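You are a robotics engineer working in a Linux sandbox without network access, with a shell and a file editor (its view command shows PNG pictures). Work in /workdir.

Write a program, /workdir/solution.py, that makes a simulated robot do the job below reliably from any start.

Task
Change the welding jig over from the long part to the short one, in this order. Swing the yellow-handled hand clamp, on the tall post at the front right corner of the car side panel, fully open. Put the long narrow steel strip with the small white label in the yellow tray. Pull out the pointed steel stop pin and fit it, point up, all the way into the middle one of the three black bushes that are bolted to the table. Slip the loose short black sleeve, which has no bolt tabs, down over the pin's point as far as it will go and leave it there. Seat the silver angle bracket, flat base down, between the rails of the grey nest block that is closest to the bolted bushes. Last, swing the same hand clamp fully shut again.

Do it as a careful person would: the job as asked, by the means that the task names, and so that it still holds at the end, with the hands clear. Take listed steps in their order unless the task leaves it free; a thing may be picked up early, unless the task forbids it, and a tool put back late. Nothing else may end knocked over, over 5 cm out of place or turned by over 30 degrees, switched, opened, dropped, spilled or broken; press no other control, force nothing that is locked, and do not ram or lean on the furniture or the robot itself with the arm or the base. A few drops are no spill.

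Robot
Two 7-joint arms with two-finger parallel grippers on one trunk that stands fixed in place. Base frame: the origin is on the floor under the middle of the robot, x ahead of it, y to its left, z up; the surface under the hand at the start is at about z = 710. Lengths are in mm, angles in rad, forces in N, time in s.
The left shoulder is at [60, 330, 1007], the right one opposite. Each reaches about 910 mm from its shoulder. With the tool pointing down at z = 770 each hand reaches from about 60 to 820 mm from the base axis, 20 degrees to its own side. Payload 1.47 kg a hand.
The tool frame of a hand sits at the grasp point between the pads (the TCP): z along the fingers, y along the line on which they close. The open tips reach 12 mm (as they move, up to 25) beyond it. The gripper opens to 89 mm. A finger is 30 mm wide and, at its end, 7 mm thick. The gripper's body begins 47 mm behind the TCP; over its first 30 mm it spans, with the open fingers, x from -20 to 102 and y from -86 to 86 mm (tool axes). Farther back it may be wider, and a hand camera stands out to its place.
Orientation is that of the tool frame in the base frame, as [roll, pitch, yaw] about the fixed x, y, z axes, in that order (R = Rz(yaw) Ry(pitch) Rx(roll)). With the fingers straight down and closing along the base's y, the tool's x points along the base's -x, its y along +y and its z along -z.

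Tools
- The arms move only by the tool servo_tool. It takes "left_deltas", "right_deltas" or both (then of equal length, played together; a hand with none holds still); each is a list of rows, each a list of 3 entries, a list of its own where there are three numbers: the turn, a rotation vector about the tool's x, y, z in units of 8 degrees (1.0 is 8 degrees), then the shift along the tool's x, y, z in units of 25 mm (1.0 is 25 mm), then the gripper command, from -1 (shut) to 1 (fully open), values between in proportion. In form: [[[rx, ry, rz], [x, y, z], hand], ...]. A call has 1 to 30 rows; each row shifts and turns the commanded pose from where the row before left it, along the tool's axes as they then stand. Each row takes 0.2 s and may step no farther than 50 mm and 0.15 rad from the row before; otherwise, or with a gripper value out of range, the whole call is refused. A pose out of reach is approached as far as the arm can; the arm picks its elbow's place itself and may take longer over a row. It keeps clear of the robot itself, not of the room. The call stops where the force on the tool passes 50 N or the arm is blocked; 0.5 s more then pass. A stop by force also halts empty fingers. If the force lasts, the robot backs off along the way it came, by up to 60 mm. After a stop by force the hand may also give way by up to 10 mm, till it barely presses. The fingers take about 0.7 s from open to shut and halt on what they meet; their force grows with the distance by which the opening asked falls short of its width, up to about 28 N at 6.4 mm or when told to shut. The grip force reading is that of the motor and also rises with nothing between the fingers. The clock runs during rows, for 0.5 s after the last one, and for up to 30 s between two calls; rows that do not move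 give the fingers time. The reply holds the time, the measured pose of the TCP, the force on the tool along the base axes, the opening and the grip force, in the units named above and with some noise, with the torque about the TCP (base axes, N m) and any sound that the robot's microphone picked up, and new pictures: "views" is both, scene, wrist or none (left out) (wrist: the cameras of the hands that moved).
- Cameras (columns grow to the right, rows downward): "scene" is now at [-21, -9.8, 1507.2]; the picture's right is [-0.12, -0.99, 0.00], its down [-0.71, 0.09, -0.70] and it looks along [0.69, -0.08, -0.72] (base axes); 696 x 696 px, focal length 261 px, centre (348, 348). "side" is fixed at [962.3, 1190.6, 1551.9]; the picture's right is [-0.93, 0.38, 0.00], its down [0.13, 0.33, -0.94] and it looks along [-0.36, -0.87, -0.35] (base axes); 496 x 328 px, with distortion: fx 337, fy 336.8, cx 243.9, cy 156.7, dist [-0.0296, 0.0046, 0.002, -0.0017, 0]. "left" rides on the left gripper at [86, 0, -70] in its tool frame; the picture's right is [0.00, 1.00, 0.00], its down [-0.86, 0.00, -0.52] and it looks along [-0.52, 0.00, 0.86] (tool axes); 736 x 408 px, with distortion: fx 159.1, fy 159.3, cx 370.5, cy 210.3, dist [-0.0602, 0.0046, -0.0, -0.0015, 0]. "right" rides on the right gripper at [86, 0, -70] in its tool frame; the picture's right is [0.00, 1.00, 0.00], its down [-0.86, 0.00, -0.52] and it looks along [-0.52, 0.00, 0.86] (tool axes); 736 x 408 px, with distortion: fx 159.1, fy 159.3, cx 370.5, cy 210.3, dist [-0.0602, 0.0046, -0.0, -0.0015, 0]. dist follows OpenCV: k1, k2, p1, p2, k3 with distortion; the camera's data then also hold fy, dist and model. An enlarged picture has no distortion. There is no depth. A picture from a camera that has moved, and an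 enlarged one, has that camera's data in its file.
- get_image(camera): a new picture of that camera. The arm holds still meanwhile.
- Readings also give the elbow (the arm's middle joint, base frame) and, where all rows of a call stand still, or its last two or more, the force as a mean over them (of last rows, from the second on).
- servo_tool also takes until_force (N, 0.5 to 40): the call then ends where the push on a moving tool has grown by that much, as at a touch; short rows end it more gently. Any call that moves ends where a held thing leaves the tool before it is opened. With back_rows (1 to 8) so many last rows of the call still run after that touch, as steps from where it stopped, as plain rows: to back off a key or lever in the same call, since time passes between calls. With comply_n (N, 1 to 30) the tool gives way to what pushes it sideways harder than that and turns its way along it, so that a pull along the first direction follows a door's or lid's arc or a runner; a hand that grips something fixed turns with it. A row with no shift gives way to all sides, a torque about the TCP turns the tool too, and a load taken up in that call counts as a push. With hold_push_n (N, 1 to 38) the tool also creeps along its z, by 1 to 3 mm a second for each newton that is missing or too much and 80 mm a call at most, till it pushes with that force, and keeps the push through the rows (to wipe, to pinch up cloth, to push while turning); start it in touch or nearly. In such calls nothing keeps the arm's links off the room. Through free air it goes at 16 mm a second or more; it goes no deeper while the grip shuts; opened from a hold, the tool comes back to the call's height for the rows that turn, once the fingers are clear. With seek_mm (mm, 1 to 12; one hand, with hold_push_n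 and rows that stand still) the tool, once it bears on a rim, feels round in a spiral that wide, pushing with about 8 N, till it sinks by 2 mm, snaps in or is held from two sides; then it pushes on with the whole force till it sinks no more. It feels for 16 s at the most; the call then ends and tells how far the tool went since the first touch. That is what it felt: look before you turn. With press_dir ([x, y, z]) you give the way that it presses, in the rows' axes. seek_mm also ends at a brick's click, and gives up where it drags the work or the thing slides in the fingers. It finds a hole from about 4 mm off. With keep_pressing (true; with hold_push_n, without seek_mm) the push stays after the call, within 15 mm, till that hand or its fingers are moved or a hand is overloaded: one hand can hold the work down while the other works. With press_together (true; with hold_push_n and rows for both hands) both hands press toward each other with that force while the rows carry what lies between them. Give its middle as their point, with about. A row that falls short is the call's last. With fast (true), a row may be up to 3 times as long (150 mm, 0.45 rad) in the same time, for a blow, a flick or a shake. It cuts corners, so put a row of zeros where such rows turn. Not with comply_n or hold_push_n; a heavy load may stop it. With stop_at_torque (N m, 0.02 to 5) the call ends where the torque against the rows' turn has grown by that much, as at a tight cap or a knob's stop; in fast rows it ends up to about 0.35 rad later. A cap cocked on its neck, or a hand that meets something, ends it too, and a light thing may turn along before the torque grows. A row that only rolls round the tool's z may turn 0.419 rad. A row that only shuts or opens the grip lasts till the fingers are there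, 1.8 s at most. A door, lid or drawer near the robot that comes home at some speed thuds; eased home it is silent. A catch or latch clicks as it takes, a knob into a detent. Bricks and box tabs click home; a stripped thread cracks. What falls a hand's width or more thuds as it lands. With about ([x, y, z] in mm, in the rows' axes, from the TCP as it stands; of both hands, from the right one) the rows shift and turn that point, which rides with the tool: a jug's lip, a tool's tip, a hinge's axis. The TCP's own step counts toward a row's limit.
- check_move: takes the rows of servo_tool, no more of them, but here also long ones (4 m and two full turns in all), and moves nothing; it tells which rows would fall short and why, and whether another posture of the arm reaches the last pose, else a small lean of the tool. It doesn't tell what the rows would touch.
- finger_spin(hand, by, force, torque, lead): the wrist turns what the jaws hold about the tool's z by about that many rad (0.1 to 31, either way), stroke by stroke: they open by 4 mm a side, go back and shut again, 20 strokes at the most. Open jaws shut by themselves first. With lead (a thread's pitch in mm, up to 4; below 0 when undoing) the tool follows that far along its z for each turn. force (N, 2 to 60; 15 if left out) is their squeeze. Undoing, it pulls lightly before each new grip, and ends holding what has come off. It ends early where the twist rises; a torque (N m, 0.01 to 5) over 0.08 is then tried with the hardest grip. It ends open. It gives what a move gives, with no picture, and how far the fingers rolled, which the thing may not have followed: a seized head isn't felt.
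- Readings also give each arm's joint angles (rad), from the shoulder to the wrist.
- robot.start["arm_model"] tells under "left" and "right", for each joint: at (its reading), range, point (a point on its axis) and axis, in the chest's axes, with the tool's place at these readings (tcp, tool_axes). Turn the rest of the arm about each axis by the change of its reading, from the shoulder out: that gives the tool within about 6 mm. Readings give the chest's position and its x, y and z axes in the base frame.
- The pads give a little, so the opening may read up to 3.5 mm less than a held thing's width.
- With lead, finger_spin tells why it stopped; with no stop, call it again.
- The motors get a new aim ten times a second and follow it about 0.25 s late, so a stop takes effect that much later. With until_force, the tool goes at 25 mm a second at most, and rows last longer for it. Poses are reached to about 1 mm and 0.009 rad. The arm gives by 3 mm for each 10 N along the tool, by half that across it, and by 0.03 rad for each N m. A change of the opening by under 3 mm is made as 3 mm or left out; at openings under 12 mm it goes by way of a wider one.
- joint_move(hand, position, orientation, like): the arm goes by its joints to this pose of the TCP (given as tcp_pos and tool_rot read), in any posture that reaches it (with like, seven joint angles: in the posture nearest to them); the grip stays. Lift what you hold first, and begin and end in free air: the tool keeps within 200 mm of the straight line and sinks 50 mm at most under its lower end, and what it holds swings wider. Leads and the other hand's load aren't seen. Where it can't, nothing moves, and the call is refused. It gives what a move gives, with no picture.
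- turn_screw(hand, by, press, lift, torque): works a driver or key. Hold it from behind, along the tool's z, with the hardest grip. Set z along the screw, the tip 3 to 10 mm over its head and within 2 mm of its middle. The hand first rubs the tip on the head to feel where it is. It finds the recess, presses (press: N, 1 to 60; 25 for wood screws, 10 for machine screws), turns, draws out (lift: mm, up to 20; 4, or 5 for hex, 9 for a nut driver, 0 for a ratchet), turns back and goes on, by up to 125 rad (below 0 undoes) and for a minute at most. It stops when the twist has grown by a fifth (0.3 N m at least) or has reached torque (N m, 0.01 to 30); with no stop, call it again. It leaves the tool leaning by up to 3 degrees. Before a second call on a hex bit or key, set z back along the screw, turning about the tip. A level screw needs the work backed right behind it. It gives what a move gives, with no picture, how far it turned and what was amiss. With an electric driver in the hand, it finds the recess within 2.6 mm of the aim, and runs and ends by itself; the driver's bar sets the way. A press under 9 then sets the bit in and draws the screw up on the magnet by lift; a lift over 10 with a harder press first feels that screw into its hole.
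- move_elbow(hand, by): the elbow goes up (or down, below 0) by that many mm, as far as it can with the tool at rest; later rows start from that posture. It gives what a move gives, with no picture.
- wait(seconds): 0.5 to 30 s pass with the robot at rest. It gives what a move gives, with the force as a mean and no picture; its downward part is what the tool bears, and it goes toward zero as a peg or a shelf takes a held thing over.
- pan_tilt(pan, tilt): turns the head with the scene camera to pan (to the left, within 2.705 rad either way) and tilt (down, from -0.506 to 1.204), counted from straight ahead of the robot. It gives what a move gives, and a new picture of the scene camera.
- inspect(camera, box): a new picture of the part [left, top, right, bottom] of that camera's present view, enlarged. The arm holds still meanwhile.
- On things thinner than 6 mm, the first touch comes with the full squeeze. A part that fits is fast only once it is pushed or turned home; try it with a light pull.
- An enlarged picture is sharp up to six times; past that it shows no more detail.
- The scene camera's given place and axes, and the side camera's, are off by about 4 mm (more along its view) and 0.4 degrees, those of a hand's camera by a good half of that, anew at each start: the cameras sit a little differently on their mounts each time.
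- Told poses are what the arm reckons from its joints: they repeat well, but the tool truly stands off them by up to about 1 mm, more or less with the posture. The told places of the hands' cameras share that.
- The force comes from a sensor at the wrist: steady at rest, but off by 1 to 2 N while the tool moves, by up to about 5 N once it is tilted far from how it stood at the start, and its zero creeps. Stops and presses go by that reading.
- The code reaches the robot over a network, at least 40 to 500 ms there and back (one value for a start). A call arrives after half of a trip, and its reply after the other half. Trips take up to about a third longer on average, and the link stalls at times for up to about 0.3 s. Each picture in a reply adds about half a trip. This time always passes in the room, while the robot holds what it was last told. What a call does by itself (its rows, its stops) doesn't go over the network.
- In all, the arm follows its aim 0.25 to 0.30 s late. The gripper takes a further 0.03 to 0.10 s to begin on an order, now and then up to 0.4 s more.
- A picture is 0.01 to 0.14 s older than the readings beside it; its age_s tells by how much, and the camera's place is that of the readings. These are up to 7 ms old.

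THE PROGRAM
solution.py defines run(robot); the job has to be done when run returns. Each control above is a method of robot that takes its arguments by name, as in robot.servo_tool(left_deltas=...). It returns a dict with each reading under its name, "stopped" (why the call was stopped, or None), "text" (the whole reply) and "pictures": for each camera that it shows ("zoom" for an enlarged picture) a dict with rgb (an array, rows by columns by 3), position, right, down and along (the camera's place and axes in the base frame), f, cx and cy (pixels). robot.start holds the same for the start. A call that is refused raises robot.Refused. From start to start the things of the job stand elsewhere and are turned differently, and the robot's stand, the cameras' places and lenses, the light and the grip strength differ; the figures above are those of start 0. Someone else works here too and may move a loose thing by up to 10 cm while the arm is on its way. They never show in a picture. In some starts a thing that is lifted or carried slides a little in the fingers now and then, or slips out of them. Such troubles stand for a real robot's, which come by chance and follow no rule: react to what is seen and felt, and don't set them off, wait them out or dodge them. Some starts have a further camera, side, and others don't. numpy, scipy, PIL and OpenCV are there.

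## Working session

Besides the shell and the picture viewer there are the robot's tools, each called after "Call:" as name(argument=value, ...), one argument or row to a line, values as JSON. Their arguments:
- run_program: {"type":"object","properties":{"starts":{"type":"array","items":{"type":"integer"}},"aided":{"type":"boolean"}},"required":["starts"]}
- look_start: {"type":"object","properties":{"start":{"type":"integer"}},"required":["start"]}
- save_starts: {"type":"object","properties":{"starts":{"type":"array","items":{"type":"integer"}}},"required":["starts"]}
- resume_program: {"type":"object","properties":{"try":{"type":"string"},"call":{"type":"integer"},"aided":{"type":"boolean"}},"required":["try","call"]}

Start 0 reads:
t: 0.0
left_tcp_pos: [326.7, 329.9, 1228.8]
left_tool_rot: [-3.138, -0.002, 3.14]
left_wrist_force: [0.0, 0.0, 0.0]
left_ft_torque: [0.0, 0.0, 0.0]
left_opening: 88.7
left_grip_force: 0.0
left_joint angles: [-1.059, -0.702, 0.499, 1.731, 0.353, 2.028, 2.634]
left_elbow: [6.1, 183.0, 1260.1]
right_tcp_pos: [327.0, -329.9, 1229.4]
right_tool_rot: [-3.141, 0.0, 3.141]
right_wrist_force: [0.0, 0.0, 0.0]
right_ft_torque: [0.0, 0.0, 0.0]
right_opening: 88.7
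right_grip_force: 0.0
right_joint angles: [1.054, -0.7, -0.497, 1.73, -0.349, 2.025, -2.639]
right_elbow: [6.1, -476.0, 1260.9]
chest position: [-0.1, 0.2, 1006.7]
chest axes: [[1.0, 0.0, 0.0], [0.0, 1.0, 0.0], [0.0, 0.0, 1.0]]
head pan, tilt: [-0.12, 0.798]
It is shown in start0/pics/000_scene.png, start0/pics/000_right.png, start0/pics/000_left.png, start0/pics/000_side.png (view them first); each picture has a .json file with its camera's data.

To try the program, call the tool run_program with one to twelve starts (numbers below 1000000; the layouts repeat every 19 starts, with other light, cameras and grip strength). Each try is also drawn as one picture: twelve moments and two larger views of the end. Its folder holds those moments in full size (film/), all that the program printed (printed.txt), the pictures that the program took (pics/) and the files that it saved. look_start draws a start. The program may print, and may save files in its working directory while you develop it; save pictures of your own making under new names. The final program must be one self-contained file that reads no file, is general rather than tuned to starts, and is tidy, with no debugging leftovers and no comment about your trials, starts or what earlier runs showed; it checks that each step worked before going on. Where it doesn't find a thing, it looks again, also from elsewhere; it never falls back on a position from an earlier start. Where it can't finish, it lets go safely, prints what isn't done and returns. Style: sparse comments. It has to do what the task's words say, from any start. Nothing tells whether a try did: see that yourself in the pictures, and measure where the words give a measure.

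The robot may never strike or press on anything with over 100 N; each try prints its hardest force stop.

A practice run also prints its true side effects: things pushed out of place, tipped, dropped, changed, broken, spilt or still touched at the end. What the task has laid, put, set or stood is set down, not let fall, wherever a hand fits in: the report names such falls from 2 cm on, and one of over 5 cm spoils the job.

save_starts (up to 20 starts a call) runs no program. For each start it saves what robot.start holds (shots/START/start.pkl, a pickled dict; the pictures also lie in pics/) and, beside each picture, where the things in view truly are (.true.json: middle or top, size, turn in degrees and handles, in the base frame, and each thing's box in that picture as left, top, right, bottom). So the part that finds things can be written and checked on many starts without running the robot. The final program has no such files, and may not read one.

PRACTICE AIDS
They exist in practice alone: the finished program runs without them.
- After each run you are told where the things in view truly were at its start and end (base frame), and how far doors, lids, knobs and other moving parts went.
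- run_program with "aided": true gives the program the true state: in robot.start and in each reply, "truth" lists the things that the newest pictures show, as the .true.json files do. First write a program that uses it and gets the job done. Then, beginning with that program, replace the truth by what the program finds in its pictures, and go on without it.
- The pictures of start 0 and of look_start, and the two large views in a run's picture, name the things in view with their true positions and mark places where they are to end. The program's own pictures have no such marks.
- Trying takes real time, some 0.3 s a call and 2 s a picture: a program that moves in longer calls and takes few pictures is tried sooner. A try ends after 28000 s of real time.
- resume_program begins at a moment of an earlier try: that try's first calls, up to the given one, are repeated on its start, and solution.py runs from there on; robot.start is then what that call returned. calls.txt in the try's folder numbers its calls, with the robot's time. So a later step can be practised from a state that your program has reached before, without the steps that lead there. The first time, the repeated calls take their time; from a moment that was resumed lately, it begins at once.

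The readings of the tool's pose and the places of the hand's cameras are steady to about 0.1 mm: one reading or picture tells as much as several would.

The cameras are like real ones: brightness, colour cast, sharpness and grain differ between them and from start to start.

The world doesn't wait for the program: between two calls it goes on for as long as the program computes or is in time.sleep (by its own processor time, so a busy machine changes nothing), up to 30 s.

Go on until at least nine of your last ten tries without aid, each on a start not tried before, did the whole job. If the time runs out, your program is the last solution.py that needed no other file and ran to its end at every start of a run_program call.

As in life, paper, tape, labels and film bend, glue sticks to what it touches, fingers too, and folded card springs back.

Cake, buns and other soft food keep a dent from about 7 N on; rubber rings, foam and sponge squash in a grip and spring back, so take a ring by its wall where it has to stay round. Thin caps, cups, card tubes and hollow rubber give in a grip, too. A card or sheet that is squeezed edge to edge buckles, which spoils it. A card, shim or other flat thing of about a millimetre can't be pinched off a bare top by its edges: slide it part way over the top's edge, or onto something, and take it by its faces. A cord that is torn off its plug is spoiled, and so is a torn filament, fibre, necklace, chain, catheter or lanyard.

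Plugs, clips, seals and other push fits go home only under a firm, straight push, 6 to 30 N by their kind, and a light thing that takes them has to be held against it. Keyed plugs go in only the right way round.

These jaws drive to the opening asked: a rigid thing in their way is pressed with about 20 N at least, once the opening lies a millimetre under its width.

```bash
cd /workdir; ls -laR . | head -60; cat start0/pics/*.json | head -150; nproc; python3 -V; pip list 2>/dev/null
```

```text
.:
total 16
drwxr-xr-x  4 agent agent 4096 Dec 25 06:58 .
drwxr-xr-x 22 root  root  4096 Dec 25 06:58 ..
drwxr-xr-x  2 agent agent 4096 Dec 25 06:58 pics
drwxr-xr-x  3 agent agent 4096 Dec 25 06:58 start0

./pics:
total 8
drwxr-xr-x 2 agent agent 4096 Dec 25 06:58 .
drwxr-xr-x 4 agent agent 4096 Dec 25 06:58 ..

./start0:
total 12
drwxr-xr-x 3 agent agent 4096 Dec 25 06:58 .
drwxr-xr-x 4 agent agent 4096 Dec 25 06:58 ..
drwxr-xr-x 2 agent agent 4096 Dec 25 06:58 pics

./start0/pics:
total 1824
drwxr-xr-x 2 agent agent   4096 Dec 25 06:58 .
drwxr-xr-x 3 agent agent   4096 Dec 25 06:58 ..
-rw-r--r-- 1 agent agent    271 Jan  1  1970 000_left.json
-rw-r--r-- 1 agent agent 476385 Jan  1  1970 000_left.png
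-rw-r--r-- 1 agent agent    270 Jan  1  1970 000_right.json
-rw-r--r-- 1 agent agent 461716 Jan  1  1970 000_right.png
-rw-r--r-- 1 agent agent    196 Jan  1  1970 000_scene.json
-rw-r--r-- 1 agent agent 639951 Jan  1  1970 000_scene.png
-rw-r--r-- 1 agent agent    273 Jan  1  1970 000_side.json
-rw-r--r-- 1 agent agent 257637 Jan  1  1970 000_side.png
{"position": [241.5, 330.5, 1300.1], "right": [0.0017, 1.0, -0.0038], "down": [0.8572, 0.0005, 0.5149], "along": [0.5149, -0.0041, -0.8572], "f": 159.1, "cx": 370.5, "cy": 210.3, "fy": 159.3, "dist": [-0.0602, 0.0046, -0.0, -0.0015, 0], "model": "radial", "age_s": 0.091}{"position": [241.5, -329.1, 1299.8], "right": [0.0005, 1.0, -0.0011], "down": [0.8561, 0.0002, 0.517], "along": [0.517, -0.0012, -0.8561], "f": 159.1, "cx": 370.5, "cy": 210.3, "fy": 159.3, "dist": [-0.0602, 0.0046, -0.0, -0.0015, 0], "model": "radial", "age_s": 0.097}{"position": [-21.0, -9.8, 1507.2], "right": [-0.1193, -0.9929, 0.0], "down": [-0.7101, 0.0853, -0.6989], "along": [0.6939, -0.0834, -0.7152], "f": 261.2, "cx": 348.0, "cy": 348.0, "age_s": 0.093}{"position": [962.3, 1190.6, 1551.9], "right": [-0.925, 0.3799, 0.0], "down": [0.1337, 0.3255, -0.936], "along": [-0.3556, -0.8659, -0.3519], "f": 337.0, "cx": 243.9, "cy": 156.7, "fy": 336.8, "dist": [-0.0296, 0.0046, 0.002, -0.0017, 0], "model": "radial", "age_s": 0.107}2
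Python 3.13.15
```

View /workdir/start0/pics/000_scene.png

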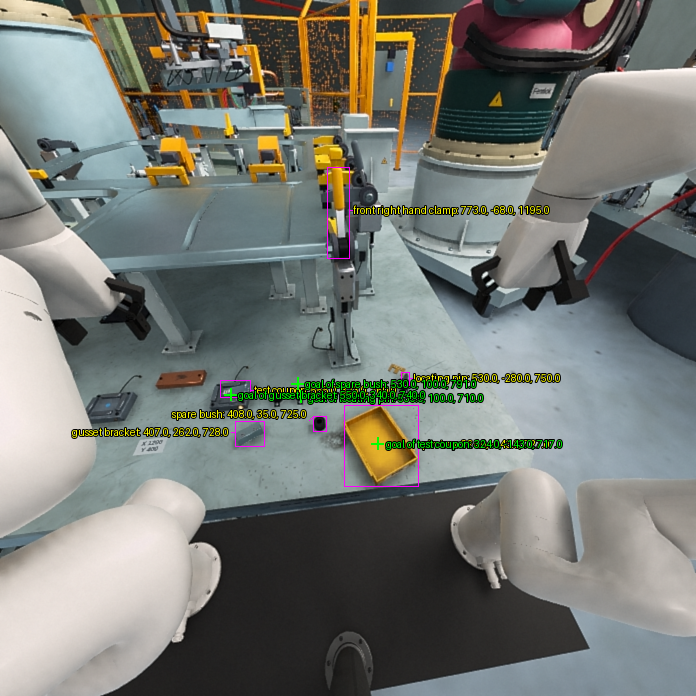

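View /workdir/start0/pics/000_right.png

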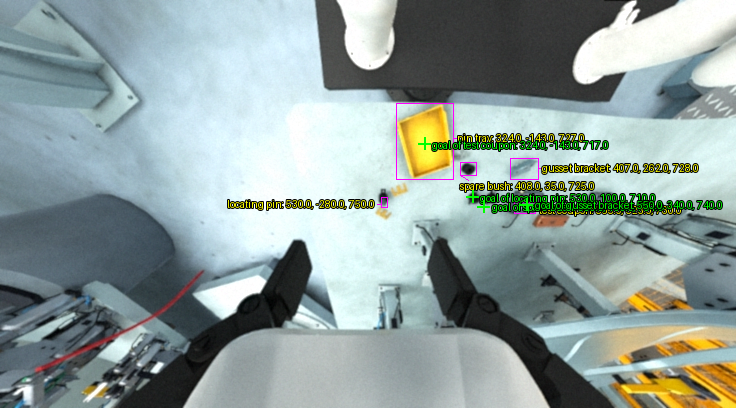

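View /workdir/start0/pics/000_left.png

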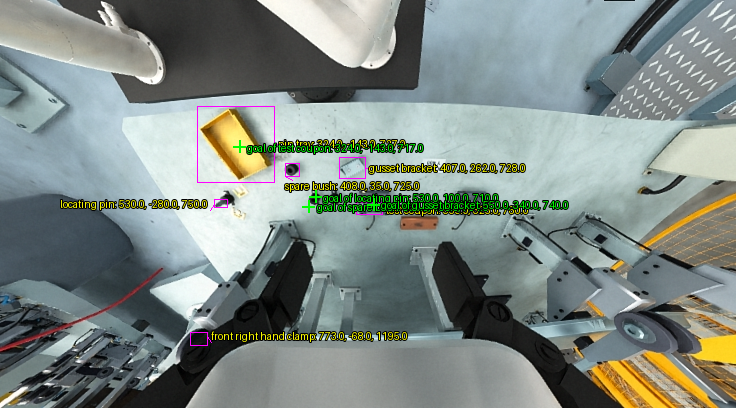

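View /workdir/start0/pics/000_side.png

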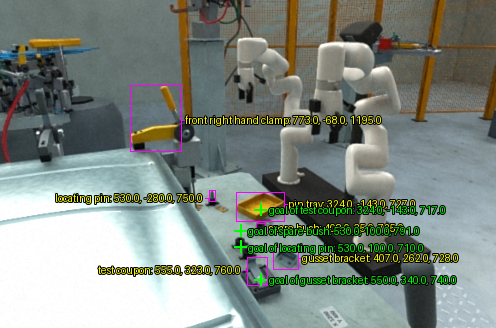

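Call:
save_starts(
  starts=[0,1,2,3,4,5,6,7,8,9,10,11,12,13,14,15,16,17,18],
)

```text
shots/0: start.pkl, pics/000_scene.true.json, pics/000_right.true.json, pics/000_left.true.json, pics/000_side.true.json
shots/1: start.pkl, pics/000_scene.true.json, pics/000_right.true.json, pics/000_left.true.json, pics/000_side.true.json
shots/2: start.pkl, pics/000_scene.true.json, pics/000_right.true.json, pics/000_left.true.json, pics/000_side.true.json
shots/3: start.pkl, pics/000_scene.true.json, pics/000_right.true.json, pics/000_left.true.json, pics/000_side.true.json
shots/4: start.pkl, pics/000_scene.true.json, pics/000_right.true.json, pics/000_left.true.json, pics/000_side.true.json
shots/5: start.pkl, pics/000_scene.true.json, pics/000_right.true.json, pics/000_left.true.json, pics/000_side.true.json
shots/6: start.pkl, pics/000_scene.true.json, pics/000_right.true.json, pics/000_left.true.json, pics/000_side.true.json
shots/7: start.pkl, pics/000_scene.true.json, pics/000_right.true.json, pics/000_left.true.json, pics/000_side.true.json
shots/8: start.pkl, pics/000_scene.true.json, pics/000_right.true.json, pics/000_left.true.json, pics/000_side.true.json
shots/9: start.pkl, pics/000_scene.true.json, pics/000_right.true.json, pics/000_left.true.json, pics/000_side.true.json
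shots/10: start.pkl, pics/000_scene.true.json, pics/000_right.true.json, pics/000_left.true.json, pics/000_side.true.json
shots/11: start.pkl, pics/000_scene.true.json, pics/000_right.true.json, pics/000_left.true.json, pics/000_side.true.json
shots/12: start.pkl, pics/000_scene.true.json, pics/000_right.true.json, pics/000_left.true.json, pics/000_side.true.json
shots/13: start.pkl, pics/000_scene.true.json, pics/000_right.true.json, pics/000_left.true.json, pics/000_side.true.json
shots/14: start.pkl, pics/000_scene.true.json, pics/000_right.true.json, pics/000_left.true.json, pics/000_side.true.json
shots/15: start.pkl, pics/000_scene.true.json, pics/000_right.true.json, pics/000_left.true.json, pics/000_side.true.json
shots/16: start.pkl, pics/000_scene.true.json, pics/000_right.true.json, pics/000_left.true.json, pics/000_side.true.json
shots/17: start.pkl, pics/000_scene.true.json, pics/000_right.true.json, pics/000_left.true.json, pics/000_side.true.json
shots/18: start.pkl, pics/000_scene.true.json, pics/000_right.true.json, pics/000_left.true.json, pics/000_side.true.json
```

```bash
cd /workdir; ls -R shots/0; cat shots/0/pics/000_scene.true.json; echo; python3 -c "
import pickle,pprint
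s=pickle.load(open('shots/0/start.pkl','rb'))
for k,v in s.items():
    if k=='pictures':
        for c,p in v.items(): print(c,{a:(b if a!='rgb' else b.shape) for a,b in p.items()})
    else: print(k,':',v)
"; python3 -c "import cv2,numpy,scipy,PIL;print(cv2.__version__,numpy.__version__,scipy.__version__,PIL.__version__)"; python3 -c "import matplotlib"; python3 -c "import sklearn"; python3 -c "import torch"; free -g; which gcc g++ cc
```

```text
shots/0:
pics
start.pkl

shots/0/pics:
000_left.json
000_left.png
000_left.true.json
000_right.json
000_right.png
000_right.true.json
000_scene.json
000_scene.png
000_scene.true.json
000_side.json
000_side.png
000_side.true.json
{"time_s": 0.0, "things": [{"name": "front right hand clamp", "centre": [773.0, -68.0, 1195.0], "handles": [[747.0, -71.0, 1310.0]], "moves": "turns", "axis": [0.09, -1.0, 0.0], "pivot": [701.0, -75.0, 1175.0], "now": -0.0, "shut_open": [0.0, 75.0], "box": [327, 167, 349, 258]}, {"name": "test coupon", "centre": [555.0, 323.0, 760.0], "size": [100.0, 32.0, 24.0], "yaw": -90.0, "tilt": 10, "foot_top_z": [740.0, 780.0], "box": [220, 380, 250, 397]}, {"name": "pin tray", "centre": [324.0, -143.0, 727.0], "size": [152.0, 200.0, 35.0], "yaw": -69.0, "tilt": 0, "foot_top_z": [710.0, 745.0], "box": [344, 405, 418, 486]}, {"name": "locating pin", "centre": [530.0, -280.0, 750.0], "size": [26.0, 26.0, 80.0], "yaw": -90.0, "tilt": 0, "foot_top_z": [710.0, 790.0], "box": [401, 372, 409, 385]}, {"name": "middle pin bush", "top": [530.0, 100.0, 710.0], "size": [17.0, 17.0], "yaw": -90.0}, {"name": "spare bush", "centre": [408.0, 35.0, 725.0], "size": [40.0, 40.0, 30.0], "yaw": -128.0, "tilt": 0, "foot_top_z": [710.0, 740.0], "box": [313, 416, 326, 431]}, {"name": "gusset bracket", "centre": [407.0, 262.0, 728.0],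 "size": [80.0, 50.0, 36.0], "yaw": 117.0, "tilt": 0, "foot_top_z": [710.0, 746.0], "box": [235, 421, 264, 446]}, {"name": "right bracket nest", "top": [550.0, 340.0, 740.0], "size": [82.0, 52.0], "yaw": -90.0}]}
stopped : None
text : t: 0.0
left_tcp_pos: [326.7, 329.9, 1228.8]
left_tool_rot: [-3.138, -0.002, 3.14]
left_wrist_force: [0.0, 0.0, 0.0]
left_ft_torque: [0.0, 0.0, 0.0]
left_opening: 88.7
left_grip_force: 0.0
left_joint angles: [-1.059, -0.702, 0.499, 1.731, 0.353, 2.028, 2.634]
left_elbow: [6.1, 183.0, 1260.1]
right_tcp_pos: [327.0, -329.9, 1229.4]
right_tool_rot: [-3.141, 0.0, 3.141]
right_wrist_force: [0.0, 0.0, 0.0]
right_ft_torque: [0.0, 0.0, 0.0]
right_opening: 88.7
right_grip_force: 0.0
right_joint angles: [1.054, -0.7, -0.497, 1.73, -0.349, 2.025, -2.639]
right_elbow: [6.1, -476.0, 1260.9]
chest position: [-0.1, 0.2, 1006.7]
chest axes: [[1.0, 0.0, 0.0], [0.0, 1.0, 0.0], [0.0, 0.0, 1.0]]
head pan, tilt: [-0.12, 0.798]
t : 0.0
left_tcp_pos : [326.7, 329.9, 1228.8]
left_tool_rot : [-3.138, -0.002, 3.14]
left_wrist_force : [0.0, 0.0, 0.0]
left_ft_torque : [0.0, 0.0, 0.0]
left_opening : 88.7
left_grip_force : 0.0
left_joint angles : [-1.059, -0.702, 0.499, 1.731, 0.353, 2.028, 2.634]
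left_elbow : [6.1, 183.0, 1260.1]
right_tcp_pos : [327.0, -329.9, 1229.4]
right_tool_rot : [-3.141, 0.0, 3.141]
right_wrist_force : [0.0, 0.0, 0.0]
right_ft_torque : [0.0, 0.0, 0.0]
right_opening : 88.7
right_grip_force : 0.0
right_joint angles : [1.054, -0.7, -0.497, 1.73, -0.349, 2.025, -2.639]
right_elbow : [6.1, -476.0, 1260.9]
chest position : [-0.1, 0.2, 1006.7]
chest axes : [[1.0, 0.0, 0.0], [0.0, 1.0, 0.0], [0.0, 0.0, 1.0]]
head pan, tilt : [-0.12, 0.798]
scene {'position': array([ -21. ,   -9.8, 1507.2]), 'right': array([-0.1193, -0.9929,  0.    ]), 'down': array([-0.7101,  0.0853, -0.6989]), 'along': array([ 0.6939, -0.0834, -0.7152]), 'f': 261.2, 'cx': 348.0, 'cy': 348.0, 'age_s': 0.093, 'rgb': (696, 696, 3)}
right {'position': array([ 241.5, -329.1, 1299.8]), 'right': array([ 5.0e-04,  1.0e+00, -1.1e-03]), 'down': array([8.561e-01, 2.000e-04, 5.170e-01]), 'along': array([ 0.517 , -0.0012, -0.8561]), 'f': 159.1, 'cx': 370.5, 'cy': 210.3, 'fy': 159.3, 'dist': array([-0.0602,  0.0046, -0.    , -0.0015,  0.    ]), 'model': 'radial', 'age_s': 0.097, 'rgb': (408, 736, 3)}
left {'position': array([ 241.5,  330.5, 1300.1]), 'right': array([ 0.0017,  1.    , -0.0038]), 'down': array([8.572e-01, 5.000e-04, 5.149e-01]), 'along': array([ 0.5149, -0.0041, -0.8572]), 'f': 159.1, 'cx': 370.5, 'cy': 210.3, 'fy': 159.3, 'dist': array([-0.0602,  0.0046, -0.    , -0.0015,  0.    ]), 'model': 'radial', 'age_s': 0.091, 'rgb': (408, 736, 3)}
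side {'position': array([ 962.3, 1190.6, 1551.9]), 'right': array([-0.925 ,  0.3799,  0.    ]), 'down': array([ 0.1337,  0.3255, -0.936 ]), 'along': array([-0.3556, -0.8659, -0.3519]), 'f': 337.0, 'cx': 243.9, 'cy': 156.7, 'fy': 336.8, 'dist': array([-0.0296,  0.0046,  0.002 , -0.0017,  0.    ]), 'model': 'radial', 'age_s': 0.107, 'rgb': (328, 496, 3)}
arm_model : {'left': {'at': [-1.05924, -0.70215, 0.49882, 1.73084, 0.35221, 2.0279, 2.63423], 'range': [[-3.05433, 3.05433], [-2.02458, 2.05949], [-3.05433, 3.05433], [-0.05236, 3.15905], [-3.05433, 3.05433], [-1.65806, 3.10669], [-3.05433, 3.05433]], 'point': [[60.0, 330.0, 0.0], [60.0, 330.0, 0.0], [-32.6, 165.0, 223.7], [6.5, 183.4, 253.5], [260.8, 293.9, 469.0], [260.8, 293.9, 469.0], [327.0, 330.4, 371.7]], 'axis': [[0.0, 0.0, -1.0], [-0.872, 0.4896, 0.0], [0.3162, 0.5632, -0.7635], [-0.587, 0.7484, 0.3089], [-0.7862, -0.4357, -0.4383], [-0.4842, 0.8749, -0.0012], [0.0024, 0.0028, 1.0]], 'slides': [False, False, False, False, False, False, False], 'tcp': [326.7, 330.0, 221.9], 'tool_axes': [[-1.0, 0.0019, 0.0024], [0.0019, 1.0, -0.0028], [-0.0024, -0.0028, -1.0]]}, 'right': {'at': [1.05331, -0.70058, -0.49724, 1.72997, -0.34941, 2.02476, -2.63911], 'range': [[-3.05433, 3.05433], [-2.02458, 2.05949], [-3.05433, 3.05433], [-0.05236, 3.15905], [-3.05433, 3.05433], [-1.65806, 3.10669], [-3.05433, 3.05433]], 'point': [[60.0, -330.0, 0.0], [60.0, -330.0, 0.0], [-33.4, -494.2, 224.0], [5.8, -475.9, 253.7], [260.4, -366.4, 469.3], [260.4, -366.4, 469.3], [327.1, -329.9, 372.3]], 'axis': [[0.0, 0.0, 1.0], [-0.8691, 0.4947, 0.0], [-0.3189, -0.5603, 0.7645], [-0.5834, 0.7517, 0.3075], [0.788, 0.4323, 0.4383], [-0.4809, 0.8768, -0.0003], [-0.0001, -0.0004, -1.0]], 'slides': [False, False, False, False, False, False, False], 'tcp':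 [327.1, -330.0, 222.5], 'tool_axes': [[-1.0, 0.0008, 0.0001], [0.0008, 1.0, -0.0004], [-0.0001, -0.0004, -1.0]]}}
4.12.0 2.3.5 1.16.1 12.3.0
               total        used        free      shared  buff/cache   available
Mem:               3           0           3           0           0           3
Swap:              0           0           0Traceback (most recent call last):
  File "<string>", line 1, in <module>
    import matplotlib
ModuleNotFoundError: No module named 'matplotlib'
Traceback (most recent call last):
  File "<string>", line 1, in <module>
    import sklearn
ModuleNotFoundError: No module named 'sklearn'
Traceback (most recent call last):
  File "<string>", line 1, in <module>
    import torch
ModuleNotFoundError: No module named 'torch'
which: no gcc in (/usr/local/sbin:/usr/local/bin:/usr/sbin:/usr/bin:/sbin:/bin)
which: no g++ in (/usr/local/sbin:/usr/local/bin:/usr/sbin:/usr/bin:/sbin:/bin)
which: no cc in (/usr/local/sbin:/usr/local/bin:/usr/sbin:/usr/bin:/sbin:/bin)
```

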